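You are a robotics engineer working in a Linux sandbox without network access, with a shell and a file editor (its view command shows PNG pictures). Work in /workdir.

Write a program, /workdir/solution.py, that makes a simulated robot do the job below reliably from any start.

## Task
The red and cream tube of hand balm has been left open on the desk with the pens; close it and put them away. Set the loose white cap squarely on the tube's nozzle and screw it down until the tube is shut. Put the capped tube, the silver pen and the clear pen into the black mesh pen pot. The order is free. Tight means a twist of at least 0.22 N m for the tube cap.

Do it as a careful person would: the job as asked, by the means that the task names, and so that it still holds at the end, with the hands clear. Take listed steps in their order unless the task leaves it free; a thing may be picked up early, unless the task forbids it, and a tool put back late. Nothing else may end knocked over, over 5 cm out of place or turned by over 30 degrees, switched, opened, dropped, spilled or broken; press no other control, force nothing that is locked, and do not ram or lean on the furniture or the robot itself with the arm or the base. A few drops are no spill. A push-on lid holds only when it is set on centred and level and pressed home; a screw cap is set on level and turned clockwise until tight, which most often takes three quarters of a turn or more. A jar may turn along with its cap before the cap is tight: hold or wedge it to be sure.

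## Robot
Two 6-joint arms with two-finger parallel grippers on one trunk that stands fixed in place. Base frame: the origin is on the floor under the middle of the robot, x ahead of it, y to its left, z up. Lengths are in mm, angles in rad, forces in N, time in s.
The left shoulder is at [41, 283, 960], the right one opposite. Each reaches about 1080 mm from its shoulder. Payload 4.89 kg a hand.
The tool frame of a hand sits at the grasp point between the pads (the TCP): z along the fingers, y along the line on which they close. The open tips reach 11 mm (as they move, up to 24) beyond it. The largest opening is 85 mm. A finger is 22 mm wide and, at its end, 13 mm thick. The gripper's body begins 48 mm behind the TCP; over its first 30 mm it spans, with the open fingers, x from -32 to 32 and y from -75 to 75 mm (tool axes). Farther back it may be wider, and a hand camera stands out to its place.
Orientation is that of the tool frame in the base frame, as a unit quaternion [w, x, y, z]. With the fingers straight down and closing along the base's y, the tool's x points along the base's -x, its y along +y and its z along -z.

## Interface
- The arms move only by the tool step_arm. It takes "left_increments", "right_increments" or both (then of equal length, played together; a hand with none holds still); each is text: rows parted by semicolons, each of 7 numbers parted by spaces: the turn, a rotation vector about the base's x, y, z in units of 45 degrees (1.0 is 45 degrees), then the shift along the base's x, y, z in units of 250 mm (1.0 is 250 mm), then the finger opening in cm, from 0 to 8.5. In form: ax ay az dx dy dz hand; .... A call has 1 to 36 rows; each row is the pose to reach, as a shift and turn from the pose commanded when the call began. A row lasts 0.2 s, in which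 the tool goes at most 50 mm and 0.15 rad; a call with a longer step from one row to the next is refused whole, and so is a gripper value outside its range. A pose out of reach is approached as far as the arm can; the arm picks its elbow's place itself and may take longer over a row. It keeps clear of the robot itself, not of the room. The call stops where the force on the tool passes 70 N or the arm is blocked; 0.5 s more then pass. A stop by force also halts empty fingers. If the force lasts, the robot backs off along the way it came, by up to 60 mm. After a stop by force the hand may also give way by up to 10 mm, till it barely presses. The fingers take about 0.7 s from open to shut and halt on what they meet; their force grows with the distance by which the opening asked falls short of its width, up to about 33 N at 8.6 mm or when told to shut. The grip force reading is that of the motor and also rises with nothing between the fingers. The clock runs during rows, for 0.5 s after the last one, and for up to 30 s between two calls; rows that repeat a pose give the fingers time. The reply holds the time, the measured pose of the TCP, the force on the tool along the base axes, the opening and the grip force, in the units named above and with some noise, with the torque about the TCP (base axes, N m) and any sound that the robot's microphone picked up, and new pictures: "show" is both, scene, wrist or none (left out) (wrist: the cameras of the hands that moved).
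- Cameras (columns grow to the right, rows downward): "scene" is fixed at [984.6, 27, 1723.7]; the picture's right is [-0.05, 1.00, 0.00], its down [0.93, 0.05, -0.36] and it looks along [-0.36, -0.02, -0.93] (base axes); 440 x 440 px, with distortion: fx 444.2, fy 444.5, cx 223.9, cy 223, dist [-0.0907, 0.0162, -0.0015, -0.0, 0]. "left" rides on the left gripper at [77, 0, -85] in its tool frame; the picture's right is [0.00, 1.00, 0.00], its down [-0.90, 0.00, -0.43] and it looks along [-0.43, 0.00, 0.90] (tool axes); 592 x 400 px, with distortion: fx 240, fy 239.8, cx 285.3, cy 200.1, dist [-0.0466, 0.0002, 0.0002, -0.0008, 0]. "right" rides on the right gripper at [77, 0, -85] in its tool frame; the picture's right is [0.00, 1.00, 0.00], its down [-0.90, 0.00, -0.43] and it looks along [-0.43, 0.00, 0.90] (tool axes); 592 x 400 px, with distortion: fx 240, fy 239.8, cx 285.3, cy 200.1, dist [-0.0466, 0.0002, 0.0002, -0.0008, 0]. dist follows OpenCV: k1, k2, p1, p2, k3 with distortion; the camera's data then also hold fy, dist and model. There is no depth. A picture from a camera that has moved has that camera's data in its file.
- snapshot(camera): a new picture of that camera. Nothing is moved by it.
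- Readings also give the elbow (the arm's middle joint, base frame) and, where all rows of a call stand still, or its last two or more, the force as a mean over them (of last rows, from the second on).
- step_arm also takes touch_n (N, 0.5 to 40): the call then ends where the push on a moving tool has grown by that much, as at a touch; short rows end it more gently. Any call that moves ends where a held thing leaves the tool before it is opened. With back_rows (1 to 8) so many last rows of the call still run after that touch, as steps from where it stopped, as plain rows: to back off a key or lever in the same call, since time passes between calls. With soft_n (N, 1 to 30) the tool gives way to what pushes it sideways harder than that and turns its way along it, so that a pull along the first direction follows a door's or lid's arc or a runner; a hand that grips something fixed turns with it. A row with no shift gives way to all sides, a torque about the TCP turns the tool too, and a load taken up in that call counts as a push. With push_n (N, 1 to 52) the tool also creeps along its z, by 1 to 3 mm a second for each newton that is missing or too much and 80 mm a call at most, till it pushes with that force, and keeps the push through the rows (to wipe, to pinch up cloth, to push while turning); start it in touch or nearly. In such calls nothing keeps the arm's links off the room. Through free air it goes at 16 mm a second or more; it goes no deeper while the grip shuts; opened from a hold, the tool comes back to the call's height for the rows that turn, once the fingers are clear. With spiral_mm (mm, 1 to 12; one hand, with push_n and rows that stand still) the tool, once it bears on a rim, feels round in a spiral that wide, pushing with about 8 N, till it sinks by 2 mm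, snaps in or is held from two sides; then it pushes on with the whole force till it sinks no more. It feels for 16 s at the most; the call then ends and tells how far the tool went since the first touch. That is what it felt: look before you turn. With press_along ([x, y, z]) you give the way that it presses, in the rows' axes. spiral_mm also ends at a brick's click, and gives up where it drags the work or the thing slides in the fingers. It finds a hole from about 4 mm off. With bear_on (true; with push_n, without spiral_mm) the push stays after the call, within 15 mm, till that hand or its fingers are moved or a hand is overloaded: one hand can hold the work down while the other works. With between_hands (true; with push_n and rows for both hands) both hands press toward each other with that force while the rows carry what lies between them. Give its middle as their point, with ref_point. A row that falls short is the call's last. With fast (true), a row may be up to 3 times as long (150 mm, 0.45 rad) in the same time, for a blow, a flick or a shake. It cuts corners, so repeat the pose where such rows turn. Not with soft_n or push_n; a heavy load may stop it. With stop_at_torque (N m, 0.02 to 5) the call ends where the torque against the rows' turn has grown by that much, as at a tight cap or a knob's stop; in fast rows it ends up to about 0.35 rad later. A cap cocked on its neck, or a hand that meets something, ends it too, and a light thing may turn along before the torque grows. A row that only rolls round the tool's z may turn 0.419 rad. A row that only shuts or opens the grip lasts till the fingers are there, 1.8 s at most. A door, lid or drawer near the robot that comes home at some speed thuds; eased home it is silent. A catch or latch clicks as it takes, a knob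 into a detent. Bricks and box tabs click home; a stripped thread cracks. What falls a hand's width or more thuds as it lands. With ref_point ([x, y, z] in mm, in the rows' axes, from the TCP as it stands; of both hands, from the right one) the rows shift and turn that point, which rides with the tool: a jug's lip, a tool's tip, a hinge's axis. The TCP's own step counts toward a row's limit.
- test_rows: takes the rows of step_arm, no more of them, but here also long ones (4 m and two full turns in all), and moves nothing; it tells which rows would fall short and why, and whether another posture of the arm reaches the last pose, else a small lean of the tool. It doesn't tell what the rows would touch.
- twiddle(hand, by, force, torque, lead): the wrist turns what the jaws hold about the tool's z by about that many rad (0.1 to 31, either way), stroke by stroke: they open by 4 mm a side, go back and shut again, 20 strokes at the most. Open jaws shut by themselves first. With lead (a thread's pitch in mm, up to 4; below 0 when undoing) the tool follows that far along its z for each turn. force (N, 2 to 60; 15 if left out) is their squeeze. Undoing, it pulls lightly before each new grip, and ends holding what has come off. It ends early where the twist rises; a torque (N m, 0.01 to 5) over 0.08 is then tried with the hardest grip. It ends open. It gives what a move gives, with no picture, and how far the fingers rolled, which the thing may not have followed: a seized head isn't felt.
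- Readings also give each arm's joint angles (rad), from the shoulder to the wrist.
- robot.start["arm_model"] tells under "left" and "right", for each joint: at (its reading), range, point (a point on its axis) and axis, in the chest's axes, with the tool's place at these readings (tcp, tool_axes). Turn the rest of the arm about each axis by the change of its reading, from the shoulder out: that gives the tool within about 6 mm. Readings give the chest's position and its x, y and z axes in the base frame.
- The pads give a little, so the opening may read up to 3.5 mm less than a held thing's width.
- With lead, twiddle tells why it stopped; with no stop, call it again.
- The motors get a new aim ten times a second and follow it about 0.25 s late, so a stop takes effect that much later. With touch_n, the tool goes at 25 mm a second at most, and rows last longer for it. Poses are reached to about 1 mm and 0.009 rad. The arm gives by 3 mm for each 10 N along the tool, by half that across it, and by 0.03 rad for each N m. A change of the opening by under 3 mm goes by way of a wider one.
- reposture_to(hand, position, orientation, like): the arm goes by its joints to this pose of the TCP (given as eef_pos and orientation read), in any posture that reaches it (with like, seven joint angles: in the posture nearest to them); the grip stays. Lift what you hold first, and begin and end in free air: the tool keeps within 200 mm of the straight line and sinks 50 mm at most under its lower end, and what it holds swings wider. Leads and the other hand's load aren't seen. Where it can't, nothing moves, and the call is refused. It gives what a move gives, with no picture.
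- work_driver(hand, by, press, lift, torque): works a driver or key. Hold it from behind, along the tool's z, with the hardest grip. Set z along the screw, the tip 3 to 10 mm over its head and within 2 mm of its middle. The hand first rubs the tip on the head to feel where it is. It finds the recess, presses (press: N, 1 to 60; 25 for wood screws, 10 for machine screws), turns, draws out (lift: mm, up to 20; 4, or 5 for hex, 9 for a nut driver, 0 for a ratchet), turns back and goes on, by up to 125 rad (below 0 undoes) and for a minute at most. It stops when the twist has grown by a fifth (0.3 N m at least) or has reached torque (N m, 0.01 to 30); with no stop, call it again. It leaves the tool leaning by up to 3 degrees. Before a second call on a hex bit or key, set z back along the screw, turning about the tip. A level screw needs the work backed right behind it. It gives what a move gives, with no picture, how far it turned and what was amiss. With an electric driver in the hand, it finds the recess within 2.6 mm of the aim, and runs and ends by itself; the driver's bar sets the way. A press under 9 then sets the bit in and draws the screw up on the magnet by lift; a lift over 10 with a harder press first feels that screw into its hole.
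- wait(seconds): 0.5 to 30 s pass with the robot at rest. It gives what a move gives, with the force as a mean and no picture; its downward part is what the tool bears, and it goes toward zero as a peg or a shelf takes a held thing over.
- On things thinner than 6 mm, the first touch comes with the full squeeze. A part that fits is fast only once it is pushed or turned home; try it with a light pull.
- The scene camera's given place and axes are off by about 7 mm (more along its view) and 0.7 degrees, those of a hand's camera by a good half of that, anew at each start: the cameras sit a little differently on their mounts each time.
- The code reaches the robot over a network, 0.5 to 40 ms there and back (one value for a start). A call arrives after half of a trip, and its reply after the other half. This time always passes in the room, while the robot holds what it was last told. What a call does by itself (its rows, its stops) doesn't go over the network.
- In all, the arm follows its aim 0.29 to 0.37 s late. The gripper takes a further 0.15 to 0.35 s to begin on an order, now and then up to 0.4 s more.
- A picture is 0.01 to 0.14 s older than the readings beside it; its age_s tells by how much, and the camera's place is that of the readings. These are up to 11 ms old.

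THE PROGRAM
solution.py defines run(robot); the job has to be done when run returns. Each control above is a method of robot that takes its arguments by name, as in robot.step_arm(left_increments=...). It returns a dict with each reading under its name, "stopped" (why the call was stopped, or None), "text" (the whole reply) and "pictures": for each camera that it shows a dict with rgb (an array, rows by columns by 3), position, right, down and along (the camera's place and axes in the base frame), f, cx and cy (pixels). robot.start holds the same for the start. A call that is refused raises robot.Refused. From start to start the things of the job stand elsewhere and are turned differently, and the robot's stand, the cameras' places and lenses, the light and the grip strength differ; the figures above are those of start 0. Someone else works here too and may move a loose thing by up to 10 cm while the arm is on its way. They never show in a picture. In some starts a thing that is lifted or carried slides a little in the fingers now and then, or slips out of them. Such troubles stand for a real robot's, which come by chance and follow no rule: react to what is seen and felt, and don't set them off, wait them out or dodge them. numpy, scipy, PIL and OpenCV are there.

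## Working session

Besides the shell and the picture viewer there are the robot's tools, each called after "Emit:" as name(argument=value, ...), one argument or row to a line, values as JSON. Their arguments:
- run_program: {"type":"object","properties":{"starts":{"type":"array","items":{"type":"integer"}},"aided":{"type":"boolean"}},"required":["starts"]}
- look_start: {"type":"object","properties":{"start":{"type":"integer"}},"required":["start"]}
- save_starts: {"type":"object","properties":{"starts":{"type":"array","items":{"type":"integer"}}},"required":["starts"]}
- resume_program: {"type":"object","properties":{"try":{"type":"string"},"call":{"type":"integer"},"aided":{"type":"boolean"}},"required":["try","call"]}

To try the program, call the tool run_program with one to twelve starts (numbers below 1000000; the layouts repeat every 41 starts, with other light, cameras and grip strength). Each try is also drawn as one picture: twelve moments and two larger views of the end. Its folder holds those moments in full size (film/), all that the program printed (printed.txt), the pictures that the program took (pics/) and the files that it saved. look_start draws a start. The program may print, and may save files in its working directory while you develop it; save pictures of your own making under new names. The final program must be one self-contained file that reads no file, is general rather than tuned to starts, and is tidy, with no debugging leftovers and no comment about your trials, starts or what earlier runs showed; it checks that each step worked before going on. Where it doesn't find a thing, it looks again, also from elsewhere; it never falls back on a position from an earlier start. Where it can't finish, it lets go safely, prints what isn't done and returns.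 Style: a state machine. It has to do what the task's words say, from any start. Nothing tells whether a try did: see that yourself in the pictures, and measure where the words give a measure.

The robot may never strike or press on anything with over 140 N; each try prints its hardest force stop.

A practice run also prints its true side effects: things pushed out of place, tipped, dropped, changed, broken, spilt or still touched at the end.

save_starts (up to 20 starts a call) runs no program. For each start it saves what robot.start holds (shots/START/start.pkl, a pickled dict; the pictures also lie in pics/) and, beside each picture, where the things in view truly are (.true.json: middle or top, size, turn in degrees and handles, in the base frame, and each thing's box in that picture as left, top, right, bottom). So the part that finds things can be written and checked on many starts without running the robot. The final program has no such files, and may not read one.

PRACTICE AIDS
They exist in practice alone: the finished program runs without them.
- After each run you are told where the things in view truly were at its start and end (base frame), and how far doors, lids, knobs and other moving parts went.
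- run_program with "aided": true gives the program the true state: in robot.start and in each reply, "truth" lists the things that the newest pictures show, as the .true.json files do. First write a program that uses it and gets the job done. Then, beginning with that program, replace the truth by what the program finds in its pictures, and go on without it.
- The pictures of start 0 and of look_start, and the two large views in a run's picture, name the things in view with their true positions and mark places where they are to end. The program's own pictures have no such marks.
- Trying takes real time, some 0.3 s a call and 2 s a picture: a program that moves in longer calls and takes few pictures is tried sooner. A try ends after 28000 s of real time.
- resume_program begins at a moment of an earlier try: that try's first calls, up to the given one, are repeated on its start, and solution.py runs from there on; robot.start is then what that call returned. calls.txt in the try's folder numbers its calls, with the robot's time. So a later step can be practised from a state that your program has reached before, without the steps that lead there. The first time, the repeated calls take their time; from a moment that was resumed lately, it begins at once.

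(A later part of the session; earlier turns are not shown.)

```bash
cd /workdir; cat src/70_job.py
```

```text
# ---------------------------------------------------------------------------------------------------- the job

class Job:
    """The state machine. Each state is a method that does one step, checks it and returns the next state."""
    PATIENCE = 45               # so many setbacks are made good before the job is given up
    STUCK, HOPELESS = 3, 8      # after so much trouble at one place a thing is moved elsewhere, or left for later

    def __init__(self, robot):
        self.body = Body(robot)
        self.left, self.right = self.body.left, self.body.right
        self.room = self.planner = None
        self.surveyed = self.searched = False
        self.setbacks = self.searches = 0
        self.pot_place = None       # where the pot stood before the robot moved it
        self.pot_map = None         # how the scene camera last showed it
        self.fallen = None          # a pen or the shut tube that has just slipped out
        self.target = None          # the thing that is being worked on, as it lay on the desk
        self.plan = None            # what one state has planned for the next
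        self.troubles = []          # the targets of past setbacks and shifts

    def run(self):
        state = self.survey
        while state:
            log("STATE", state.__name__)  #DEV
            try:
                state = state()
            except (Setback, ValueError, cv2.error) as setback:     # the last two come of a useless picture
                print(f"Setback: {setback}.")
                self.setbacks += 1
                self.troubles += [self.target] if self.target else []
                self.target = None
                state = self.recover if self.setbacks <= self.PATIENCE else self.give_up

    def trouble_at(self, thing):
        return sum(past.kind == thing.kind and flat_distance(past.p, thing.p) < 25 for past in self.troubles)

    # ------------------------------------------------------------------------------------------ looking

    def survey(self):
        """Place the furniture, and calibrate all three cameras on the desk's grain."""
        body = self.body
        self.room = body.room = Room(find_desk([body.view("scene")], DESK_HEIGHT))
        self.planner = Planner(body)
        self.send_home()
        views, middle = [], self.room.origin * [1, 0, 1] + 150 * X
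        slants = (15, 0, 0, 0), (25, 0, 70, 0), (25, 0, -70, 0), (35, 20, 0, 0), (5, -10, 20, 110)
        for arm, side in ((self.left, 1), (self.right, -1)):
            for tilt, lean, roll, back in slants:
                axes = turn(X, -lean * side) @ turn(Y, -tilt) @ DOWN @ turn(Z, roll * side)
                eye = middle + [-back, 60 * side, 0] - 320 * axes @ unit([-0.16, 0, 1])
                arm.go(Pose(eye - axes @ CAMERA, axes))
                views.append(body.view(arm.name))
            arm.go(arm.home)
        hands = [0] * len(slants) + [1] * len(slants)
        body.mounts["left"], body.mounts["right"], height, misfit = calibrate(views, hands, middle, DESK_HEIGHT)
        if misfit > 0.6:
            raise Setback("the hand cameras don't agree on the desk")
        scene = body.view("scene")
        body.mounts["scene"] = align_scene(scene, views[::2], np.r_[middle[:2], height])
        self.room.origin = find_desk([scene] + views[::len(slants)], height)
        self.surveyed = True
        log("calibrated", body.mounts, self.room.origin, misfit)  #DEV
        return self.look

    def send_home(self):
        for arm in sorted((self.left, self.right), key=lambda arm: -arm.pose.p[2]):
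            if not arm.load:
                arm.go(arm.home)

    def view_from(self, stance):
        self.clear_for(stance.arm)
        stance.arm.go(stance.pose)
        return self.body.view(stance.arm.name)

    def overviews(self, scene):
        """Pictures of the desk, each with the square it covers: the scene camera's, then the hands' from all over."""
        room = self.room
        yield scene, room.origin + [200, 40, 0], 480
        for x, y in ((120, -280), (290, -100), (120, 0), (290, 120), (120, 210), (170, 380)):
            place = room.origin + [x, y, 0]
            for stance in itertools.islice(self.planner.lookouts(place, 340), 1):
                yield self.view_from(stance), place, 220

    def look(self, everywhere=False):
        """Find the pot and what is still on the desk."""
        room, pot = self.room, None
        self.send_home()
        self.target, room.things, room.wary, scene = None, [], True, self.body.view("scene")
        for view, centre, half in self.overviews(scene):
            pot = pot or self.find_pot(view, centre, half)
            if pot:
                self.check_catch(scene)
                view.hide([room.pot_hull()])
                room.things += spot_things(view, room, centre, half)
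                if not room.missing() and not everywhere:
                    break
        log("seen", room.pot, *room.things, room.missing())  #DEV
        if not pot:
            raise Setback("the pot is not to be seen")
        return self.choose

    def find_pot(self, view, centre, half):
        pot = spot_pot(view, self.room, centre, half, 2.5)
        if pot:
            known = self.room.pot
            if not known or flat_distance(pot.p, known.p) > 20 and self.astray(pot):    # someone else has moved it
                self.pot_place = pot.p
            self.room.update(known, pot)
        return pot

    def check_catch(self, scene):
        """Count a thing that has slipped out as put away if it is seen to have fallen into the pot."""
        before, self.pot_map = self.pot_map, Map(scene, self.room.pot.at(70.0), 56, 2.0)
        if self.fallen and shows_more(before, self.pot_map):
            log("caught", self.fallen)  #DEV
            self.room.stowed.append(self.planner.in_pot(self.fallen, bearing(self.fallen.axis), 15, 0))
        self.fallen = None

    def astray(self, pot):
        return flat_distance(pot.p, self.pot_place) > POT_PLAY + 6

    def search(self):
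        """Go over the whole desk before the end. If something isn't done, give it a fresh start."""
        self.searches += 1
        if self.undone() and self.searches < 3:
            self.troubles, self.room.phantoms = [], []
        state = self.look(everywhere=True)
        self.searched = True
        return state

    def choose(self):
        """Decide on the next step from what is on the desk: the tube, then the pens, but what gives trouble last."""
        room, steps = self.room, []
        for tube in room.find("tube"):
            if self.trouble_at(tube) < self.HOPELESS:
                steps += [(tube, self.reach_tube)] if tube.capped else [(c, self.inspect_cap) for c in room.find("cap")]
        pens = sorted(room.find("pen"), key=lambda pen: pen.p[0] - 400 * min(pen.score, 0.3))
        steps += [(pen, self.inspect_pen) for pen in pens]
        steps = [step for step in steps if self.trouble_at(step[0]) < self.HOPELESS]
        things, attempt = [thing for thing, _ in steps], self.trouble_at(room.pot)
        if self.astray(room.pot) and attempt < self.HOPELESS and not any(map(self.trouble_at, things)):
            self.plan = self.planner.nudging(self.pot_place, (10, 30), things, attempt)
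            if self.plan:
                self.target = room.pot
                return self.nudge_pot
        if steps:
            self.target, state = min(steps, key=lambda step: self.trouble_at(step[0]) // self.STUCK)
            self.searched = False
            return state
        return self.finish if self.searched and (self.searches > 2 or not self.undone()) else self.search

    def not_there(self, rough):
        self.room.phantoms.append(rough)
        return Setback(f"a close look shows no {rough.kind} where one seemed to be")

    def inspect_cap(self):
        """Look at the cap from close by, and again from a side if need be, to learn which way up it is."""
        room, planner, rough = self.room, self.planner, self.target
        cap, way, views, sights = rough, -Z, [], []
        for _ in range(3):
            fresh = (stance for stance in planner.lookouts(cap.p, 170, [cap.p], way)
                     if all(angle_between(cap.p - stance.pose.apply(CAMERA), sight) > 25 for sight in sights))
            for stance in itertools.islice(fresh, 1):
                views.append(self.view_from(stance))
                sights.append(cap.p - views[-1].pose.p)
            cap = fit_cap(cap, views) if views else cap
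            faced = face_cap(cap, views)
            log("cap", cap, faced, face_cap.debug[-2:], truth(self.body))  #DEV
            if cap.score < 0.55:
                raise self.not_there(rough)
            if faced and (len(views) > 1 or angle_between(sights[0], -Z) < 20):
                break
            way = (np.copysign(1, cap.axis[0]) * cap.axis if cap.lies else X) - Z
        self.target = cap = faced or cap
        room.update(rough, cap)
        if cap.upright and planner.cap_grasps(cap) and self.trouble_at(cap) < self.STUCK:
            return self.reach_tube
        self.plan = not cap.upright and planner.shifting(cap, planner.cap_in_reach, self.trouble_at(cap), righting=True)
        return self.shift if self.plan else self.prepare_shift(cap, planner.cap_in_reach)

    def reach_tube(self):
        self.target = tube = self.room.find("tube")[0]
        if self.planner.tube_in_reach(tube) and self.trouble_at(tube) < self.STUCK:
            return self.take_tube
        return self.prepare_shift(tube, self.planner.tube_in_reach)

    def inspect_pen(self):
        """Look at the pen from close by, to learn where its ends are and which of them is the tip."""
        room, planner, rough = self.room, self.planner, self.target
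        if not planner.pen_in_view(rough):
            return self.prepare_shift(rough, planner.pen_in_view)
        for stance in itertools.islice(planner.pen_lookouts(rough), 0, 9, 4):
            pen = measure_pen(rough, self.view_from(stance))
            log("pen", pen, measure_pen.debug[1] if pen else None)  #DEV
            if pen:
                room.update(rough, pen)
                self.target, self.plan = pen, self.trouble_at(pen) < self.STUCK and planner.pen_grasp(pen)
                return self.take_pen if self.plan else self.prepare_shift(pen, planner.pen_in_reach)
        raise self.not_there(rough)

    def look_again(self, thing, arm):
        """The thing as the hand's camera shows it from over the grasp."""
        view = self.body.view(arm.name)
        seen = fit_pen_line(thing, view, 5.0) if thing.kind == "pen" else fit_on_desk(thing, [view])
        log("again", thing, seen)  #DEV
        if seen.score < (0.4 if thing.kind == "cap" else 0.6):      # the hand's shadow can hide half of the cap
            raise Setback(f"the {thing.kind} is no longer where it was")
        self.room.update(thing, seen)
        return seen

    # ------------------------------------------------------------------------------------------ handling

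    def clear_for(self, arm):
        if not arm.other.load:
            arm.other.go(arm.other.home)

    def pick(self, stance, thing):
        """Come down on a planned grasp, feel for the desk, grip, lift and check the grip."""
        arm, room = stance.arm, self.room
        self.clear_for(arm)
        arm.grip = stance.opening
        arm.go(stance.pose.shifted(HOVER * Z))
        seen = self.look_again(thing, arm)
        if not thing.lies:
            pose = stance.pose.shifted(seen.p - thing.p)
        else:
            pose = seen.pose @ thing.pose.inverse() @ stance.pose
        arm.slide(pose.shifted(26 * Z))
        arm.settle(pose.shifted(26 * Z))
        if arm.feel(-20 * Z, 4.0, step=5.0):
            raise Setback(f"the fingers met something over the {thing.kind}")
        arm.feel(-11 * Z, 3.0, step=1.2)
        log("touch", arm.pose.p - pose.p)  #DEV
        if arm.pose.p[2] > pose.p[2] + 4.5:
            raise Setback(f"the fingers met something beside the {thing.kind}")
        low, high = WIDTH[thing.kind]
        growth = (tip_reach((low + high) / 2) - tip_reach(stance.opening)) * -pose.z[2]
        arm.settle(Pose(np.r_[pose.p[:2], arm.pose.p[2] + growth + 0.6], pose.R), 0.4)
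        arm.clasp(stance.load.moved(pose @ stance.load.pose), (low, high))
        arm.rest = arm.pose
        room.take(seen)
        arm.slide(arm.pose.shifted(HOVER * Z), 10.0)
        arm.check_grip()

    def set_down(self, stance):
        """Lower the load onto the desk until it touches, let it go and lift the hand off."""
        arm = stance.arm
        arm.go(stance.pose.shifted(HOVER * Z))
        arm.check_grip()
        arm.slide(stance.pose.shifted(14 * Z), 10.0)
        arm.feel(-20 * Z, 3.0, step=1.5)
        arm.slide(arm.pose.shifted(0.8 * Z))
        thing = arm.held
        arm.release(stance.opening)
        arm.slide(arm.pose.shifted(HOVER * Z), 12.0)
        self.room.update(None, thing)

    def prepare_shift(self, thing, wanted):
        """Plan to move the thing until it is as wanted or at least nearer, or else what keeps the hands from it."""
        planner = self.planner

        def better(moved):
            return self.trouble_at(moved) < 2 and wanted(moved)

        def nearer(moved):
            return moved.p[0] < thing.p[0] - 30 and any(planner.loose_grasps(moved))

        for target, test in itertools.chain([(thing, better), (thing, nearer)], planner.blockers(thing)):
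            attempt = self.trouble_at(target)
            self.plan = attempt < self.HOPELESS and planner.shifting(target, test, attempt)
            if self.plan:
                self.target = target
                return self.shift
        if flat_distance(thing.p, self.room.pot.p) < 250:
            self.plan = planner.nudging(self.pot_place, (POT_PLAY, 70, 100), [thing], self.trouble_at(thing), thing)
        if not self.plan:
            self.troubles += [thing] * self.HOPELESS
            raise Setback(f"the {thing.kind} can't be reached")
        return self.nudge_pot

    def shift(self):
        """Move or turn a thing so that it can be taken in the way that its next step needs."""
        up, down = self.plan
        log("shift", up.arm.name, up.pose, down.pose)  #DEV
        self.pick(up, self.target)
        self.set_down(down)
        self.troubles.append(self.target)
        return self.look

    def nudge_pot(self):
        """Pinch the pot's rim and move the pot out of the way of a grasp, or back to its place."""
        stance, shift = self.plan
        arm = stance.arm
        log("nudge", arm.name, stance.pose, shift)  #DEV
        self.clear_for(arm)
        arm.grip = stance.opening
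        arm.go(stance.pose.shifted(HOVER * Z))
        if self.pot_has_moved() or arm.feel(-HOVER * Z, 3.0, step=4.0):
            raise Setback("the fingers did not get over the pot's rim")
        arm.fingers(0.0)
        log("pinch", arm.opening)  #DEV
        arm.slide(arm.pose.shifted(3 * Z), 2.0)
        arm.slide(arm.pose.shifted(shift), 5.0)
        arm.feel(-4 * Z, 2.0, step=1.0)
        arm.fingers(stance.opening)
        arm.slide(arm.pose.shifted(HOVER * Z), 10.0)
        self.room.update(self.room.pot, self.room.pot.moved(self.room.pot.pose.shifted(shift)))
        self.troubles.append(self.target)
        return self.look

    # ------------------------------------------------------------------------------------------ the tube

    def take_tube(self):
        left = self.left
        self.pick(self.planner.tube_grasp(self.target), self.target)
        if not left.load.capped:
            return self.take_cap
        self.plan = next(self.planner.stations(left.load), None)
        if not self.plan:
            raise Setback("there is no room to hold the tube up")
        left.go(self.plan[0].pose)
        return self.meet

    def take_cap(self):
        self.target = cap = self.room.find("cap")[0]
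        plan = self.planner.capping(cap, self.left.load)
        if not plan and self.room.wary:
            self.room.wary = False
            return self.take_cap
        if not plan:
            raise Setback("there is no room to bring the cap and the tube together")
        wait, stance, *self.plan = plan
        log("capping", wait.pose, stance.pose, self.plan[0].pose, self.plan[1])  #DEV
        self.left.go(wait.pose)
        self.pick(stance, cap)
        return self.meet

    def meet(self):
        """Hold the tube up under the right hand, and measure from two sides how it sits in the fingers."""
        left, right, (station, over) = self.left, self.right, self.plan
        right.go(over)
        left.go(station.pose)
        right.slide(self.planner.over_nozzle(left.held, left.pose, SIDE_LOOK, sideways=True))
        side = self.body.view("right")
        side.hide(balls=right.held.balls() if right.load else ())
        self.measure_tube([self.body.view("left"), side])
        return self.set_cap if right.load else self.screw

    def measure_tube(self, views):
        self.left.check_grip()
        tube = fit_outline(self.left.held, views, self.left.pose.R, [5, 1, 4, 2, 6, 2], aloft=True)
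        log("tube in hand", self.left.load, self.left.pose.inverse() @ tube.pose, tube.score)  #DEV
        if tube.score < 0.4:
            raise Setback("the tube doesn't sit right in the fingers")
        self.left.hold(tube)

    def cap_over_nozzle(self, height, aside=(0, 0)):
        """The right hand's pose that has the cap square on the tube's axis, with its rim at this place on it."""
        tube, cap = self.left.held, self.right.load
        level = self.planner.over_nozzle(tube, self.left.pose, height) @ cap.pose
        middle = tube.pose.apply([*aside, height + CAP_HEIGHT / 2])
        return Pose(middle, frame(tube.axis, level.R[:, 0])) @ cap.pose.inverse()

    def set_cap(self):
        """Set the cap on the nozzle. It is on when it is felt to rest on the thread, below the nozzle's top."""
        left, right = self.left, self.right
        right.slide(self.cap_over_nozzle(NOZZLE_TOP + 25))
        right.slide(self.cap_over_nozzle(NOZZLE_TOP + 10), 8.0)
        right.check_grip()
        cap = fit_outline(right.held, [self.body.view("left"), self.body.view("right")], right.pose.R,
                          [4, 0.1, 4, 0.3, 1, 0], aloft=True)
        log("cap in hand", right.load, right.pose.inverse() @ cap.pose, cap.score)  #DEV
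        if cap.score < 0.3:
            raise Setback("the cap doesn't sit right in the fingers")
        right.hold(cap)
        for aside in ((0, 0), (0, 2.2), (0, -2.2), (2.2, 0), (-2.2, 0), (0, 4), (0, -4)):
            right.settle(self.cap_over_nozzle(NOZZLE_TOP + 3, aside))
            log("pre", rim_height(right.held, left.held), truth(self.body))  #DEV
            touched = right.feel(-10 * left.held.axis, 3.0, step=0.8)
            log("set", touched, rim_height(right.held, left.held), truth(self.body), self.body.readings["right_wrist_force"])  #DEV
            if touched and rim_height(right.held, left.held) < (NOZZLE_TOP + CAP_SET_ON) / 2 + 0.3:
                return self.screw
            right.slide(right.pose.shifted(9 * left.held.axis))
        raise Setback("the cap would not go onto the nozzle")

    def run_down(self):
        """Turn the cap clockwise with light fingers, stroke by stroke, until the twist rises. They end open."""
        self.right.load, self.right.grip = None, AROUND_CAP
        for _ in range(2):
            stopped = self.body.call("twiddle", hand="right", by=7.0, force=15, torque=SNUG, lead=PITCH)["stopped"]
            log("twiddle", stopped, self.body.readings.get("fingers rolled"), self.body.readings.get("strokes"), self.left.opening, truth(self.body))  #DEV
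            self.left.check_grip()
            if stopped:
                break

    def around_cap(self, height, sideways=False):
        """Bring the open right fingers down beside the cap, to this far over its rim."""
        self.right.settle(self.planner.over_nozzle(self.left.held, self.left.pose, CAP_SHUT + height, sideways))

    def screw(self):
        """Run the cap down the thread until it is snug, and see that it has gone all the way."""
        left, right = self.left, self.right
        if not right.load:
            right.fingers(40.0)
            self.around_cap(25)
            self.around_cap(3)
        self.body.view("left")  #DEV
        left.load.capped = True
        self.run_down()
        self.around_cap(8)
        views = [self.body.view("left"), self.body.view("right")]
        self.measure_tube(views)
        rim = measure_rim(left.held, views[:1], aloft=True)
        if not rim:
            raise Setback("the cap is not on the tube")
        return self.regrip if rim < (CAP_SHUT + CAP_SET_ON) / 2 else self.unscrew

    def unscrew(self):
        """Take off a cap that has stuck half way, so that it can be set on anew."""
        left, right = self.left, self.right
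        self.around_cap(5)
        self.body.call("twiddle", hand="right", by=-9.0, force=25, lead=-PITCH)
        log("unscrew", self.body.reply["text"][:300], truth(self.body))  #DEV
        if right.opening < 2 * CAP_RADIUS + 3:
            right.grip, left.load.capped = 0.0, False
            middle = right.pose.apply([0, 0, tip_reach(2 * CAP_RADIUS) - 5])
            right.hold(cap_on(left.held).moved(Pose(middle, left.held.pose.R)))
            right.slide(right.pose.shifted(20 * left.held.axis), 5.0)
        raise Setback("the cap has stuck before the tube was shut")

    def take_over(self, sideways=False):
        """The right hand takes the tube by its cap, and the left one opens."""
        left, right = self.left, self.right
        self.around_cap(5, sideways)
        right.clasp(left.held, WIDTH["cap"])
        right.rest = Pose(right.load.under() + 85 * Z, frame(tilted(0, 50), Z))
        left.release(OPENING["tube"])

    def regrip(self):
        """Give the tube a quarter turn in the left hand: held by its flat sides, it can't turn along with the cap."""
        left, right, tube = self.left, self.right, self.left.held
        self.take_over(sideways=True)
        right.settle(self.planner.over_nozzle(self.planner.flat_gripped(tube, left.pose), left.pose, CAP_SHUT + 5))
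        right.check_grip()
        left.clasp(right.held, WIDTH["flat"])
        return self.tighten

    def tighten(self):
        """Turn the cap slowly with the hardest grip until the twist is ample, or is enough when the fingers slip."""
        left, right = self.left, self.right
        self.body.view("left")  #DEV
        right.release(AROUND_CAP)
        for reach in (33, 26, 19, 30, 23, 15):
            self.around_cap(5)
            right.fingers(0.0)
            stroke = [right.pose.nudged([0, 0, 0, 0, 0, angle]) for angle in np.arange(1.5, reach + 1, 1.5)]
            stopped = right.play(stroke, stop_at_torque=TIGHT + 0.06) or ""
            tight = "torque grew" in stopped or self.twist() > TIGHT + 0.012
            log("stroke", reach, stopped[:70], turned(right.pose.R, stroke[0].R), right.opening, left.opening, tight)  #DEV
            right.fingers(AROUND_CAP)
            left.check_grip()
            if tight:
                return self.pass_tube
        raise Setback("the cap did not get tight")

    def twist(self):
        """The clockwise twist on the cap, as a mean of what both wrists feel at rest."""
        replies = [self.body.call("wait", seconds=0.5) for _ in range(8)]
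        torques = [np.subtract(reply["left_ft_torque"], reply["right_ft_torque"]) / 2 for reply in replies]
        log("twist", f"{np.mean(torques, 0) @ self.right.pose.z:.3f}")  #DEV
        return np.mean(torques, 0) @ self.right.pose.z

    def pass_tube(self):
        left = self.left
        self.take_over()
        left.slide(left.pose.shifted(-WITHDRAW * left.pose.z))
        left.go(left.home)
        return self.stow

    # ------------------------------------------------------------------------------------------ the pot

    def take_pen(self):
        log("take", self.plan.arm.name, self.plan.pose)  #DEV
        self.pick(self.plan, self.target)
        return self.stow

    def stow(self):
        """Lower what the hand holds into the pot and let it go there."""
        room, arm, blocked = self.room, self.left if self.left.load else self.right, []
        for _ in range(4):
            plan = self.planner.stowing(arm, arm.load, blocked)
            if not plan:
                raise Setback("the pot can't be reached")
            stance, entry = plan
            log("stow", arm.name, stance.pose, entry)  #DEV
            over = stance.pose.shifted(entry * Z)
            if arm.load.kind == "tube":
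                slanted = self.planner.slanted(over, arm.load)
                if arm.route(arm.stance(), slanted, room.stowed):
                    arm.go(slanted, room.stowed)
            arm.go(over, room.stowed)
            arm.check_grip()
            if self.pot_has_moved():
                continue
            if not arm.feel(-(entry - 15) * Z, 3.0, step=5.0):
                arm.feel(-15 * Z, 3.0, step=1.5)
            log("lowered", arm.pose.p - stance.pose.p)  #DEV
            if arm.pose.p[2] < stance.pose.p[2] + 35:
                room.stowed.append(arm.held)
                arm.release(stance.opening)
                arm.slide(arm.pose.shifted(70 * Z), 12.0)
                return self.look
            blocked.append(arm.held.axis * [1, 1, 0])
            arm.slide(over)
        raise Setback("something is in the way in the pot")

    def pot_has_moved(self):
        room, views = self.room, [self.body.view(camera) for camera in ("scene", "left", "right")]
        for view, arm in itertools.product(views, (self.left, self.right)):
            view.hide(balls=arm.held.balls() if arm.load else ())
        before, pot = room.pot, fit_on_desk(room.pot, views)
        log("pot", room.pot, pot, [round(fit_on_desk(room.pot, [v]).score, 2) for v in views])  #DEV
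        if pot.score < 0.3 or flat_distance(pot.p, before.p) > 4:
            if not any(self.find_pot(view, before.p, 180) for view in views):
                raise Setback("the pot is no longer where it was")
        return flat_distance(room.pot.p, before.p) > 4

    # ------------------------------------------------------------------------------------------ the end

    def recover(self):
        if not self.surveyed:
            return self.survey
        self.empty_hands()
        return self.look

    def empty_hands(self):
        """Back the hands off, put down what they still hold, and send them home."""
        self.body.call("wait", seconds=1.0)
        for arm in (self.right, self.left):
            if not arm.holds:
                if arm.load and (arm.load.capped or arm.load.kind == "pen"):
                    self.fallen = arm.held
                arm.release(max(arm.grip, min(arm.opening + 14, 85), 24))
            self.back_off(arm)
        for last_resort, arm in itertools.product((False, True), (self.right, self.left)):
            stance = arm.load and self.planner.laying(arm)
            if stance:
                self.set_down(stance)
            elif arm.load and last_resort:
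                arm.feel((self.room.desk - arm.pose.p[2]) * Z, 3.0, step=4.0)
                arm.release(OPENING[arm.load.kind])
                self.back_off(arm)
            if not arm.load and (last_resort or arm.route(arm.stance(), arm.home)):
                arm.go(arm.home)

    @staticmethod
    def back_off(arm):
        """Lift a hand off whatever it is at."""
        def gap(stance):
            return min(stance.gap(beside=arm.other.stance().balls()), arm.MARGIN)

        if gap(arm.stance()) < arm.MARGIN:
            best = max((arm.stance().shifted(way) for way in (HOVER * Z, 110 * Z, -HOVER * arm.pose.z)), key=gap)
            arm.play(arm.line(arm.pose, best.pose, 10.0), touch_n=15)

    def undone(self):
        if not self.surveyed:
            return ["the desk could not be surveyed"]
        room, stowed = self.room, [thing.kind for thing in self.room.stowed]
        faults = {"the tube is not shut": not any(thing.capped for thing in room.things + room.stowed),
                  "the tube is not in the pot": room.find("tube") or "tube" not in stowed,
                  "not both pens are in the pot": room.find("pen") or stowed.count("pen") < 2,
                  "the pot is not back in its place": room.pot and self.astray(room.pot)}
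        return [fault for fault, applies in faults.items() if applies]

    def finish(self):
        self.send_home()
        for stance in itertools.islice(self.planner.lookouts(self.room.pot.p + 80 * Z, 220), 0, 1):  #DEV
            stance.arm.go(stance.pose); self.body.view(stance.arm.name); stance.arm.go(stance.arm.home)  #DEV
        self.report()

    def give_up(self):
        """Let go safely, as far as that can be done."""
        for _ in range(3 * self.surveyed):
            with contextlib.suppress(Setback):
                self.empty_hands()
        self.report()

    def report(self):
        undone = self.undone()
        print(f"Not done: {'; '.join(undone)}." if undone else "Done: the shut tube and both pens are in the pot.")


def run(robot):
    Job(robot).run()
```

```bash
cd /workdir; cat src/00_head.py src/30_room.py src/40_arm.py
```

```text
"""Cap the hand balm tube, then put it and both pens into the mesh pen pot.

The scene camera finds the things; the hand cameras, calibrated on the desk's grain, measure them from close by.
Every move is checked against a model of the arms and of the room before it is played. A state machine picks the
next step from what is seen, so a thing that was moved or has slipped is simply found and taken again.
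Lengths are in mm and angles in degrees; joint angles and rotation vectors are in rad.
"""
import contextlib
import functools
import itertools
from dataclasses import dataclass, replace

import cv2
import numpy as np
from scipy import ndimage
from scipy.optimize import least_squares
from scipy.spatial.distance import cdist
from scipy.spatial.transform import Rotation

X, Y, Z = np.eye(3)
DOWN = np.diag([-1.0, 1.0, -1.0])           # fingers straight down, hand camera on the robot's side

# The things of the job.
COUNT = {"tube": 1, "cap": 1, "pen": 2}
CAP_RADIUS, CAP_HEIGHT = 12.0, 15.0
POT_RADIUS, POT_HEIGHT, POT_FLOOR = 40.0, 98.0, 3.0
PEN_RADIUS, PEN_LENGTH = 4.5, 153.0
TUBE_SLOPE = 7.7                            # a lying tube rests on its seam and its shoulder
TUBE_TAIL, TUBE_SHOULDER = -43.0, 42.5      # along the tube's axis, from the middle of its body
TUBE_BANDS = (-32.3, -15.5, 15.0)           # red to cream, cream to red, red to cream
TUBE_LINE = 42.0                            # a dark line under the shoulder
NOZZLE_FOOT, NOZZLE_TOP, NOZZLE_RADIUS = 46.0, 53.7, 5.2
CAP_SET_ON, CAP_SHUT = 49.6, 46.2           # the cap's rim when it rests on the thread, and when it is shut
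PITCH = 3.2                                 # of the thread
SNUG, TIGHT = 0.1, 0.22                     # N m
DESK_HEIGHT = 750.0                         # a first guess; the survey measures it


class Setback(Exception):
    """A step did not go as planned; the state machine recovers and looks again."""


# ---------------------------------------------------------------------------------------------------- geometry

def unit(v):
    return np.asarray(v, float) / np.linalg.norm(v, axis=-1, keepdims=True)


def cross(a, b):
    return np.array([a[1] * b[2] - a[2] * b[1], a[2] * b[0] - a[0] * b[2], a[0] * b[1] - a[1] * b[0]])


def turn(axis, degrees):
    return Rotation.from_rotvec(unit(axis) * np.radians(degrees)).as_matrix()


def rotvec(R):
    return Rotation.from_matrix(R).as_rotvec()


def turned(a, b):
    """The angle between two orientations, in rad."""
    return np.arccos(np.clip(((a * b).sum() - 1) / 2, -1, 1))


def frame(z, x):
    """The axes, as columns, with this z and an x as near as possible to the given one."""
    z = unit(z)
    x = unit(x - z * (x @ z))
    return np.column_stack([x, cross(z, x), z])


def heading(degrees):
    return np.array([np.cos(np.radians(degrees)), np.sin(np.radians(degrees)), 0.0])


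def bearing(v):
    return np.degrees(np.arctan2(v[1], v[0]))


def angle_between(a, b):
    return np.degrees(np.arccos(np.clip(unit(a) @ unit(b), -1, 1)))


def flat_distance(a, b):
    return np.linalg.norm((np.asarray(a) - b)[..., :2], axis=-1)


def grid(origin, u, v, us, vs):
    """Points origin + a u + b v, with a along the rows and b along the columns."""
    return origin + np.multiply.outer(us, u)[:, None] + np.multiply.outer(vs, v)[None]


def circle(centre, axes, radius, count):
    a = np.linspace(0, 2 * np.pi, count, endpoint=False)
    return centre + radius * (np.outer(np.cos(a), axes[:, 0]) + np.outer(np.sin(a), axes[:, 1]))


@dataclass(eq=False)
class Pose:
    p: np.ndarray
    R: np.ndarray

    def __matmul__(self, other):
        return Pose(self.p + self.R @ other.p, self.R @ other.R)

    def inverse(self):
        return Pose(-self.R.T @ self.p, self.R.T)

    def apply(self, points):
        return self.p + np.asarray(points, float) @ self.R.T

    def shifted(self, by):
        return Pose(self.p + by, self.R)

    def nudged(self, x):
        """Shifted by x[:3] along its own axes and turned by x[3:] (degrees) about them."""
        return self @ Pose(np.array(x[:3], float), Rotation.from_rotvec(np.radians(x[3:])).as_matrix())

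    @property
    def z(self):
        return self.R[:, 2]


# ---------------------------------------------------------------------------------------------------- the room

@dataclass(eq=False)
class Thing:
    """A thing of the job. The z of its pose runs to the nozzle, the pen's button, the cap's top or the pot's rim."""
    kind: str
    pose: Pose
    level: float = 0.0          # the height of what it lies on, or last lay on
    length: float = 0.0         # pens only
    capped: bool = False        # the tube only
    score: float = 0.0          # how well the picture matched

    @property
    def p(self):
        return self.pose.p

    @property
    def axis(self):
        return self.pose.z

    @property
    def lies(self):
        return abs(self.axis[2]) < 0.5

    @property
    def upright(self):
        return self.axis[2] > 0.5

    def at(self, along):
        return self.p + np.multiply.outer(along, self.axis)

    def under(self, along=0.0):
        return np.r_[self.at(along)[:2], self.level]

    def moved(self, pose):
        return replace(self, pose=pose)

    def balls(self):
        """Spheres (x, y, z, radius) that cover the thing."""
        if self.kind == "pen":
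            return spheres(self.at(np.linspace(-0.5, 0.5, 21) * self.length), PEN_RADIUS + 1)
        if self.kind == "cap":
            return spheres(self.at([0.0]), CAP_RADIUS + 2)
        if self.kind == "pot":
            wall = [circle(self.at(h), self.pose.R, POT_RADIUS - 6, 16) for h in np.linspace(8, POT_HEIGHT - 6, 7)]
            return spheres(np.vstack(wall), 8.0)
        along = np.linspace(TUBE_TAIL + 3, TUBE_SHOULDER + 6, 10)
        width, depth = tube_section(along)
        radius = np.maximum(depth, 4)
        side = np.outer(width - radius, self.pose.R[:, 0])
        return np.vstack([spheres(self.at(along) + k * side, radius) for k in (-1, 0, 1)])


def spheres(centres, radius):
    return np.column_stack([centres, np.broadcast_to(radius, len(centres))])


def tube_section(along):
    """Half the width and half the thickness of the tube's body at this place on its axis."""
    ends = [TUBE_TAIL, TUBE_SHOULDER]
    return np.interp(along, ends, [18.0, 11.5]), np.interp(along, ends, [1.0, 11.5])


def lying(kind, place, yaw, level, **details):
    """A thing that lies on this level with its axis toward this bearing."""
    height = {"pen": PEN_RADIUS, "tube": 6.3, "cap": CAP_RADIUS}[kind]
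    slope = np.radians(TUBE_SLOPE if kind == "tube" else 0)
    axes = frame(heading(yaw) * np.cos(slope) + Z * np.sin(slope), heading(yaw + 90))
    return Thing(kind, Pose(np.r_[place[:2], level + height], axes), level, **details)


def cap_on(tube):
    """The cap as it sits on the shut tube."""
    return Thing("cap", tube.pose.shifted((CAP_SHUT + CAP_HEIGHT / 2) * tube.axis), tube.level)


def rim_height(cap, tube):
    """Where the cap's rim is on the tube's axis."""
    return (cap.at(-CAP_HEIGHT / 2) - tube.p) @ tube.axis


def standing(kind, place, level):
    return Thing(kind, Pose(np.r_[place[:2], level + {"cap": CAP_HEIGHT / 2, "pot": 0}[kind]], np.eye(3)), level)


class Room:
    """The furniture, placed by the desk's origin (on its front edge), and the things last seen on the desk."""

    # Boxes: middle (x, y), yaw, size (x, y), bottom and top, all from the desk's origin.
    FURNITURE = np.array([
        [400, 0, 0, 800, 1800, -60, 0],         # desk top
        [152, -403, 32, 326, 216, 0, 20],       # closed laptop
        [155, 583, 43, 286, 384, 0, 22],        # open laptop
        [385, -179, -10, 180, 200, 0, 3],       # mouse pad
        [382, -160, 15, 115, 70, 0, 40],        # mouse
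        [455, 12, 0, 120, 190, 0, 50],          # audio interface
        [351, 220, 0, 82, 82, 0, 8],            # note pad
        [440, 315, 0, 130, 270, 0, 15],         # hub and cables
        [330, 435, 0, 116, 100, 0, 15],         # plugs
        [271, 694, 43, 90, 380, 0, 260],        # the open laptop's screen
        [600, 0, 0, 376, 1800, 60, 155],        # shelf
        [600, 0, 0, 290, 1800, 0, 520],         # monitor
        [399, -376, -22, 230, 180, 110, 520],   # loudspeaker
    ], float)
    FLAT = slice(1, 7)          # what hides the wood, and so tells where the desk is
    BEDS = [1, 3]               # what a thing can be picked up from

    def __init__(self, origin):
        self.origin = np.array(origin, float)
        self.things = []            # on the desk
        self.stowed = []            # in the pot
        self.phantoms = []          # seen from afar, but not from close by
        self.pot = None
        self.wary = True            # the cap and the open tube are carried round the pot, not over it

    @property
    def desk(self):
        return self.origin[2]

    def update(self, old, new):
        """Put a thing on the desk in the place of another; either may be None. The pot takes along what is in it."""
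        if (old or new).kind != "pot":
            self.things = [thing for thing in self.things if thing is not old] + ([new] if new else [])
        elif new:
            self.stowed = [thing.moved(thing.pose.shifted(new.p - self.pot.p)) for thing in self.stowed]
            self.pot = new

    def take(self, thing):
        """A hand has this thing; so it is not in the pot, if it was thought to be."""
        self.update(thing, None)
        self.phantoms = []
        alike = [other for other in self.stowed if other.kind == thing.kind]
        if len(alike) >= COUNT[thing.kind]:
            self.stowed = [other for other in self.stowed if other is not alike[-1]]

    @contextlib.contextmanager
    def supposing(self, old, new):
        before = self.things, self.stowed, self.pot
        self.update(old, new)
        try:
            yield
        finally:
            self.things, self.stowed, self.pot = before

    def find(self, kind):
        return [thing for thing in self.things if thing.kind == kind]

    def missing(self):
        """The kinds of things that are not all accounted for."""
        kinds = [thing.kind for thing in self.things + self.stowed]
        kinds += ["cap"] * any(thing.capped for thing in self.things + self.stowed)
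        return [kind for kind, count in COUNT.items() if kinds.count(kind) < count]

    def pot_hull(self):
        """Corners of a solid that covers the pot and whatever may stick out of it."""
        rings = [(0, POT_RADIUS), (POT_HEIGHT, POT_RADIUS + 2)]
        rings += [(PEN_LENGTH + 8, POT_RADIUS + 25)] * any(thing.kind == "pen" for thing in self.stowed)
        return np.vstack([circle(self.pot.at(height), np.eye(3), radius, 16) for height, radius in rings])

    @staticmethod
    def box_distances(points, boxes):
        """Signed distances from points, given from the desk's origin, to each of the boxes (last axis)."""
        x, y, yaw, size_x, size_y, bottom, top = boxes.T
        dx, dy, z = points[..., :1] - x, points[..., 1:2] - y, points[..., 2:3]
        c, s = np.cos(np.radians(yaw)), np.sin(np.radians(yaw))
        gaps = np.stack([np.abs(c * dx + s * dy) - size_x / 2, np.abs(c * dy - s * dx) - size_y / 2,
                         np.maximum(bottom - z, z - top)])
        return np.linalg.norm(np.maximum(gaps, 0), axis=0) + np.minimum(gaps.max(0), 0)

    def from_clutter(self, points, but=()):
        """How far these places on the desk are from the clutter that stands on it."""
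        local = (np.asarray(points, float) - self.origin) * [1, 1, 0] + Z
        return self.box_distances(local, np.delete(self.FURNITURE, [0, *but], 0)).min(-1)

    def level(self, points):
        """The height on which a thing lies at these places: that of the desk, or of flat clutter."""
        local, beds = (np.asarray(points, float) - self.origin) * [1, 1, 0] + Z, self.FURNITURE[self.BEDS]
        return self.desk + ((self.box_distances(local, beds) < 0) * beds[:, 6]).max(-1)

    def from_edge(self, points):
        return np.asarray(points)[..., 0] - self.origin[0]

    def from_loss(self, points):
        """How far these places are from where a fallen thing is lost: the floor, the clutter, the desk's back."""
        inside = self.from_edge(points)
        return np.minimum.reduce([inside, 370 - inside, self.from_clutter(points, self.BEDS[1:]) + 45])

    def pot_distance(self, points, height=POT_HEIGHT):
        side, top = flat_distance(points, self.pot.p) - POT_RADIUS - 1, points[..., 2] - self.desk - height
        return np.hypot(np.maximum(side, 0), np.maximum(top, 0)) + np.minimum(np.maximum(side, top), 0)

    def clearance(self, balls, but=(), others=np.zeros((0, 4))):
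        """The least gap from these spheres to the furniture, to the things (except `but`) and to other spheres."""
        points, radii = balls[:, :3], balls[:, 3]
        gaps = self.box_distances(points - self.origin, self.FURNITURE).min(-1)
        if self.pot and self.pot not in but:
            gaps = np.minimum(gaps, self.pot_distance(points))
        others = np.vstack([others] + [thing.balls() for thing in self.things + self.stowed if thing not in but])
        reach = others[:, 3:] + radii.max() + 30
        near = others[((others[:, :3] > points.min(0) - reach) & (others[:, :3] < points.max(0) + reach)).all(1)]
        if len(near):
            gaps = np.minimum(gaps, (cdist(points, near[:, :3]) - near[:, 3]).min(1))
        return (gaps - radii).min()


# ---------------------------------------------------------------------------------------------------- the arms

CAMERA = np.array([77.0, 0.0, -85.0])       # in the tool's axes


def tip_reach(opening):
    """How far the fingertips stand out beyond the TCP."""
    return np.sqrt(57.0 ** 2 - (opening / 2 - 6) ** 2) - 32.8


def hand_boxes(opening):
    """Boxes (low and high corner, tool axes) that cover the fingers and the gripper's body."""
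    w, tip = opening / 2, tip_reach(opening)
    finger = [((-11, w, tip - 40), (11, w + 13, tip)), ((-18, w, tip - 70), (18, w + 36, tip - 38)),
              ((-12, 50, -50), (12, 75, -28))]
    mirrored = [((a[0], -b[1], a[2]), (b[0], -a[1], b[2])) for a, b in finger]
    return finger + mirrored + [((-32, -75, -85), (32, 75, -48))]


@functools.lru_cache(None)
def hand_balls(opening):
    """Points on the hand and on its camera, as spheres without a radius."""
    parts = []
    for low, high in hand_boxes(opening) + [((54, -20, -108), (100, 20, -62))]:
        steps = [np.linspace(a, b, int(np.ceil((b - a) / 14)) + 1) for a, b in zip(low, high)]
        points = np.array(list(itertools.product(*steps)))
        parts.append(points[((points == low) | (points == high)).any(1)])
    return spheres(np.vstack(parts), 0.0)


def carried(pose, balls):
    return spheres(pose.apply(balls[:, :3]), balls[:, 3])


class Kinematics:
    """One arm's joints. The right arm is the left one mirrored."""
    SHOULDER = np.array([60.0, 420.0, 960.0])
    UPPER, FORE, WRIST_1, WRIST_2, TOOL = 425.0, 392.0, 134.0, 100.0, 242.1
    LOW = np.array([-2.9, -1.6, 0.15, -1.1, 0.17, -3.0])      # inside the limits, and off the singular poses
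    HIGH = np.array([2.9, 1.9, 2.8, 4.7, 2.9, 3.0])

    def __init__(self, side):
        self.mirror = np.array([1.0, side, 1.0])
        self.shoulder = self.SHOULDER * self.mirror

    def mirrored(self, pose):
        return Pose(pose.p * self.mirror, pose.R * np.outer(self.mirror, self.mirror))

    @staticmethod
    def plane(swing):
        """The way out along the arm, and the axis of its shoulder, elbow and first wrist joint."""
        return np.array([np.cos(swing), -np.sin(swing), 0]), np.array([np.sin(swing), np.cos(swing), 0])

    def joints(self, pose, limits=True):
        """The joint angles that reach this pose, or None."""
        pose = self.mirrored(pose)
        x, z = pose.R[:, 0], pose.z
        wrist = pose.p - self.TOOL * z - self.SHOULDER
        swing = -np.arctan2(wrist[1], wrist[0]) - np.arcsin(min(self.WRIST_1 / np.hypot(*wrist[:2]), 1))
        out, side = self.plane(swing)
        pitch = np.arctan2(-z @ out, -z[2])
        link = out * np.cos(pitch) - Z * np.sin(pitch)
        far, high = (wrist - self.WRIST_2 * link) @ np.column_stack([out, Z])
        cosine = (far ** 2 + high ** 2 - self.UPPER ** 2 - self.FORE ** 2) / (2 * self.UPPER * self.FORE)
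        elbow = np.arccos(np.clip(cosine, -1, 1))
        lift = np.arctan2(far, high) - np.arctan2(self.FORE * np.sin(elbow), self.UPPER + self.FORE * np.cos(elbow))
        q = np.array([swing, lift, elbow, lift + elbow - pitch, np.arccos(np.clip(-z @ side, -1, 1)),
                      np.arctan2(x @ cross(z, link), -x @ link)])
        return q if not limits or ((q > self.LOW) & (q < self.HIGH)).all() else None

    def chain(self, q):
        """The elbow, the three wrist joints and the tool's pose."""
        out, side = self.plane(q[0])
        pitch = q[1] + q[2] - q[3]
        link = out * np.cos(pitch) - Z * np.sin(pitch)
        z = np.sin(q[4]) * (-out * np.sin(pitch) - Z * np.cos(pitch)) - np.cos(q[4]) * side
        x = np.sin(q[5]) * cross(z, link) - np.cos(q[5]) * link
        steps = [self.SHOULDER + self.UPPER * (out * np.sin(q[1]) + Z * np.cos(q[1])),
                 self.FORE * (out * np.sin(q[1] + q[2]) + Z * np.cos(q[1] + q[2])),
                 -self.WRIST_1 * side, self.WRIST_2 * link, self.TOOL * z]
        places = np.cumsum(steps, 0)
        return places[:4] * self.mirror, self.mirrored(Pose(places[4], np.column_stack([x, cross(z, x), z])))

    def link_balls(self, q):
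        """Spheres that cover the forearm, the wrist and the hand's housing."""
        (elbow, first, second, third), tool = self.chain(q)
        runs = [(elbow, first, 9, 55), (first + 0.1 * (first - second), second, 4, 58),
                (second + 0.2 * (second - third), third, 4, 54),
                (third - 20 * tool.z, tool.p - 105 * tool.z, 7, np.linspace(56, 49, 7))]
        return np.vstack([spheres(np.linspace(a, b, count), radius) for a, b, count, radius in runs])

    def line(self, a, b, step=26.0, spin=0.12):
        """Poses from a to b, one for each row: the TCP goes straight, and the tool turns as the joints would."""
        start, end = self.joints(a, limits=False), self.joints(b, limits=False)
        count = 1
        while True:
            poses = [a] + [Pose(a.p + t * (b.p - a.p), self.chain(start + t * (end - start))[1].R)
                           for t in np.arange(1, count) / count] + [b]
            need = max(max(np.linalg.norm(v.p - u.p) / step, turned(u.R, v.R) / spin)
                       for u, v in zip(poses, poses[1:]))
            if need <= 1:
                return poses[1:]
            count = max(count + 1, int(np.ceil(count * need)))
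```

```bash
cd /workdir; cat src/45_move.py
```

```text
ROWS = 22                   # in one call
HOVER = 45.0                # a load is carried this high, and the hand looks once more from this far over a grasp


class Arm(Kinematics):
    """One arm with its hand, what it holds, and its moves."""
    MARGIN = 15.0

    def __init__(self, body, name, side):
        super().__init__(side)
        self.body, self.name = body, name
        self.grip = 85.0            # the opening that is asked for
        self.load = None            # the held thing, in the tool's axes
        self.rest = None            # a pose of the hand in which that thing is on the desk
        self.home = Pose(np.array([480.0, 330.0 * side, 1080.0]), DOWN)

    @property
    def other(self):
        return self.body.right if self is self.body.left else self.body.left

    @property
    def pose(self):
        w, x, y, z = self.body.readings[self.name + "_orientation"]
        return Pose(np.array(self.body.readings[self.name + "_eef_pos"], float),
                    Rotation.from_quat([x, y, z, w]).as_matrix())

    @property
    def opening(self):
        return self.body.readings[self.name + "_gripper_width"]

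    @property
    def held(self):
        """The held thing where it is now."""
        return self.load.moved(self.pose @ self.load.pose)

    @property
    def holds(self):
        return self.load is not None and self.opening > 4

    def check_grip(self):
        if not self.holds:
            raise Setback(f"the {self.load.kind} has slipped out")

    def hold(self, thing):
        self.load = thing.moved(self.pose.inverse() @ thing.pose)

    # ------------------------------------------------------------------------------------------ planning

    def stance(self, pose=None, opening=None, load=None):
        """The arm at a pose, by default as it is now."""
        if pose is None:
            return Stance(self, self.pose, self.opening, self.load)
        return Stance(self, pose, self.opening if opening is None else opening, load)

    def route(self, start, goal, but=(), beside=None, detours=0):
        """The rows of a short way from one stance to a pose that keeps clear of everything, or None.

        It tries a few plain ways to leave either end, and so many detours that are drawn by lot.
        """
        room, beside, lot = self.body.room, (beside or self.other.stance()).balls(), np.random.default_rng(0)

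        def gap(pose):
            return replace(start, pose=pose).gap(but, beside)

        ends = [(start.pose.p, np.nan_to_num(gap(start.pose), neginf=0)), (goal.p, gap(goal))]

        def clear(pose):
            return gap(pose) >= min(self.MARGIN, *(g - 1.5 + 0.15 * np.linalg.norm(pose.p - p) for p, g in ends))

        def ways_out(pose):
            inward = unit((self.shoulder - pose.p) * [1, 1, 0])
            up, back, off = map(pose.shifted, (45 * Z, -70 * pose.z, 200 * Z + 130 * inward))
            further = [pose.shifted(by) for by in (110 * Z, -150 * pose.z, 110 * Z + 70 * inward)]
            further += [up.nudged(lot.normal(0, [45, 45, 45, 12, 12, 12])) for _ in range(detours)]
            ways = [[up], [back], [off], [up, off], *([p] for p in further)]
            return [[]] + [way for way in ways if min(map(gap, way)) > self.MARGIN / 2]

        @functools.lru_cache(None)
        def leg(a, b):
            poses = self.line(a, b)
            return poses if all(map(clear, poses[len(poses) // 2:] + poses[:len(poses) // 2])) else None

        @functools.lru_cache(None)
        def cost(a, b):
            """A leg's length, with a surcharge where a load that fell could be lost. A steep pen topples over."""
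            length = np.linalg.norm(b.p - a.p) + 30 * turned(a.R, b.R)
            if not start.load:
                return length
            first, last = (replace(start, pose=pose).held for pose in (a, b))
            places, axes = np.linspace(first.p, last.p, 7), unit(np.linspace(first.axis, last.axis, 7) + 1e-6)
            landings = places + 0.6 * first.length * axes[:, 2:] * unit(axes * [1, 1, 0])
            scatter = {"pen": 0.3, "cap": 0.6, "tube": np.interp(axes[:, 2], [0.9, 0.97], [0.4, 1.0])}[first.kind]
            spare = room.from_loss(landings) - 20 - scatter * (places[:, 2] - room.desk)
            return length * (1 + 10 * np.mean(1 - np.tanh(spare / 40)))

        def best(ways):
            plans = [list(zip([start.pose, *way], [*way, goal])) for way in ways]
            for legs in sorted(plans, key=lambda legs: sum(cost(a, b) for a, b in legs)):
                if all(leg(a, b) for a, b in [legs[0], legs[-1], *legs[1:-1]]):
                    return [pose for a, b in legs for pose in leg(a, b) + [b]]
            return None

        if ends[1][1] < 0:
            return None
        rising, middles = self.rising_ways(start, goal), [[]] if start.load else [[], [self.home]]
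        return (None if rising else best([[]])) or best(
            rising + [a + m + b[::-1] for a, m, b in itertools.product(ways_out(start.pose), middles, ways_out(goal))])

    @staticmethod
    def rising_ways(start, goal):
        """Ways for a load to get up to a higher goal: at once, or else under the goal or beside it."""
        if not start.load:
            return []
        low, high = (replace(start, pose=pose).held.balls()[:, 2].min() for pose in (start.pose, goal))
        rise, besides = (high - low) * Z, [100 * heading(yaw) for yaw in range(-135, 136, 45)]
        ways = [[goal.shifted(beside - rise), goal.shifted(beside)] for beside in besides]
        ways += [[start.pose.shifted(rise + part * (goal.p - start.pose.p) * [1, 1, 0])] for part in (0, 0.25, 0.5)]
        return ways + [[goal.shifted(-rise)]] if rise[2] > 30 else []

    # ------------------------------------------------------------------------------------------ moving

    def play(self, poses, **options):
        """Run these poses as rows. Returns why they were stopped, or None."""
        base = self.pose
        for first in range(0, len(poses), ROWS):
            part = poses[first:first + ROWS]
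            rows = [(*rotvec(p.R @ base.R.T) / (np.pi / 4), *(p.p - base.p) / 250, self.grip / 10) for p in part]
            text = "; ".join(" ".join(f"{value:.5f}" for value in row) for row in rows)
            stopped = self.body.call("step_arm", **{self.name + "_increments": text}, **options)["stopped"]
            if stopped:
                return stopped
            base = part[-1]
        return None

    def follow(self, poses):
        stopped = self.play(poses + poses[-1:] * 2)
        if stopped:
            raise Setback(f"the {self.name} hand was stopped: {stopped}")
        if np.linalg.norm(self.pose.p - poses[-1].p) > 12:
            raise Setback(f"the {self.name} hand fell short of its aim")

    def go(self, goal, but=()):
        """Travel to a pose by a way that is clear."""
        if np.linalg.norm(self.pose.p - goal.p) > 2 or turned(self.pose.R, goal.R) > 0.01:
            poses = self.route(self.stance(), goal, but) or self.route(self.stance(), goal, but, detours=70)
            if poses is None:
                raise Setback(f"the {self.name} hand has no clear way")
            self.follow(poses)

    def slide(self, goal, step=20.0):
        """A short straight move that its planner has checked."""
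        self.follow(self.line(self.pose, goal, step))

    def settle(self, goal, tolerance=0.5):
        """A short straight move, repeated until the reading agrees."""
        for _ in range(3):
            if np.linalg.norm(self.pose.p - goal.p) < tolerance and turned(self.pose.R, goal.R) < 0.006:
                return
            self.slide(goal)

    def feel(self, shift, force, step=2.0):
        """Creep by this shift. Returns whether the hand touched something on the way."""
        stopped = self.play(self.line(self.pose, self.pose.shifted(shift), step), touch_n=force)
        if stopped and "force on the tool" not in stopped:
            raise Setback(f"the {self.name} hand was stopped: {stopped}")
        return bool(stopped)

    def fingers(self, opening):
        self.grip = opening
        self.play([self.pose] * 3)

    def clasp(self, thing, widths):
        """Shut the fingers on a thing, and check that they feel its width."""
        self.fingers(0.0)
        log("grip", self.opening)  #DEV
        if not widths[0] < self.opening < widths[1]:
            raise Setback(f"the {self.name} fingers missed the {thing.kind}")
        self.hold(thing)

    def release(self, opening):
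        self.load = None
        self.fingers(opening)


@dataclass
class Stance:
    """An arm as it stands, or might stand."""
    arm: Arm
    pose: Pose
    opening: float
    load: Thing = None

    @property
    def held(self):
        return self.load.moved(self.pose @ self.load.pose)

    def shifted(self, by):
        return replace(self, pose=self.pose.shifted(by))

    def balls(self):
        parts = [self.arm.link_balls(self.arm.joints(self.pose, limits=False)),
                 carried(self.pose, hand_balls(round(min(self.opening, 85))))]
        return np.vstack(parts + ([carried(self.pose, self.load.balls())] if self.load else []))

    def gap(self, but=(), beside=np.zeros((0, 4))):
        """The least gap to the room (except the things in `but`) and to the spheres beside; -inf if out of reach.

        A load also has to stay inside the desk's edge, and the cap or the open tube off the pot, lest it slip.
        """
        if self.arm.joints(self.pose) is None:
            return -np.inf
        room = self.arm.body.room
        gap = room.clearance(self.balls(), but, beside)
        if self.load:
            place = self.pose.apply(self.load.p)
            gap = min(gap, room.from_edge(place) - 15)
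            if room.wary and self.load.kind in ("cap", "tube") and not self.load.capped:
                gap = min(gap, flat_distance(place, room.pot.p) - POT_RADIUS - 15)
        return gap


class Body:
    """The robot's controls, its newest readings and its cameras."""

    def __init__(self, robot):
        self.robot = robot
        self.readings = dict(robot.start)
        self.left, self.right = Arm(self, "left", 1), Arm(self, "right", -1)
        self.mounts = {camera: np.zeros(6) for camera in ("scene", "left", "right")}
        self.room = None

    def call(self, control, **arguments):
        try:
            reply = getattr(self.robot, control)(**arguments)
        except self.robot.Refused as refusal:
            raise Setback(f"{control} was refused: {refusal}") from refusal
        self.readings.update(reply)
        return reply

    def view(self, camera):
        """A new picture, with the parts of it marked that the arms cover."""
        view = View(self.call("snapshot", camera=camera)["pictures"][camera], self.mounts[camera])
        for arm in (self.left, self.right):
            solids = [arm.pose.apply(list(itertools.product(*zip(*box)))) for box in hand_boxes(arm.opening)]
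            view.hide(solids, arm.link_balls(arm.joints(arm.pose, limits=False)))
        return view
```

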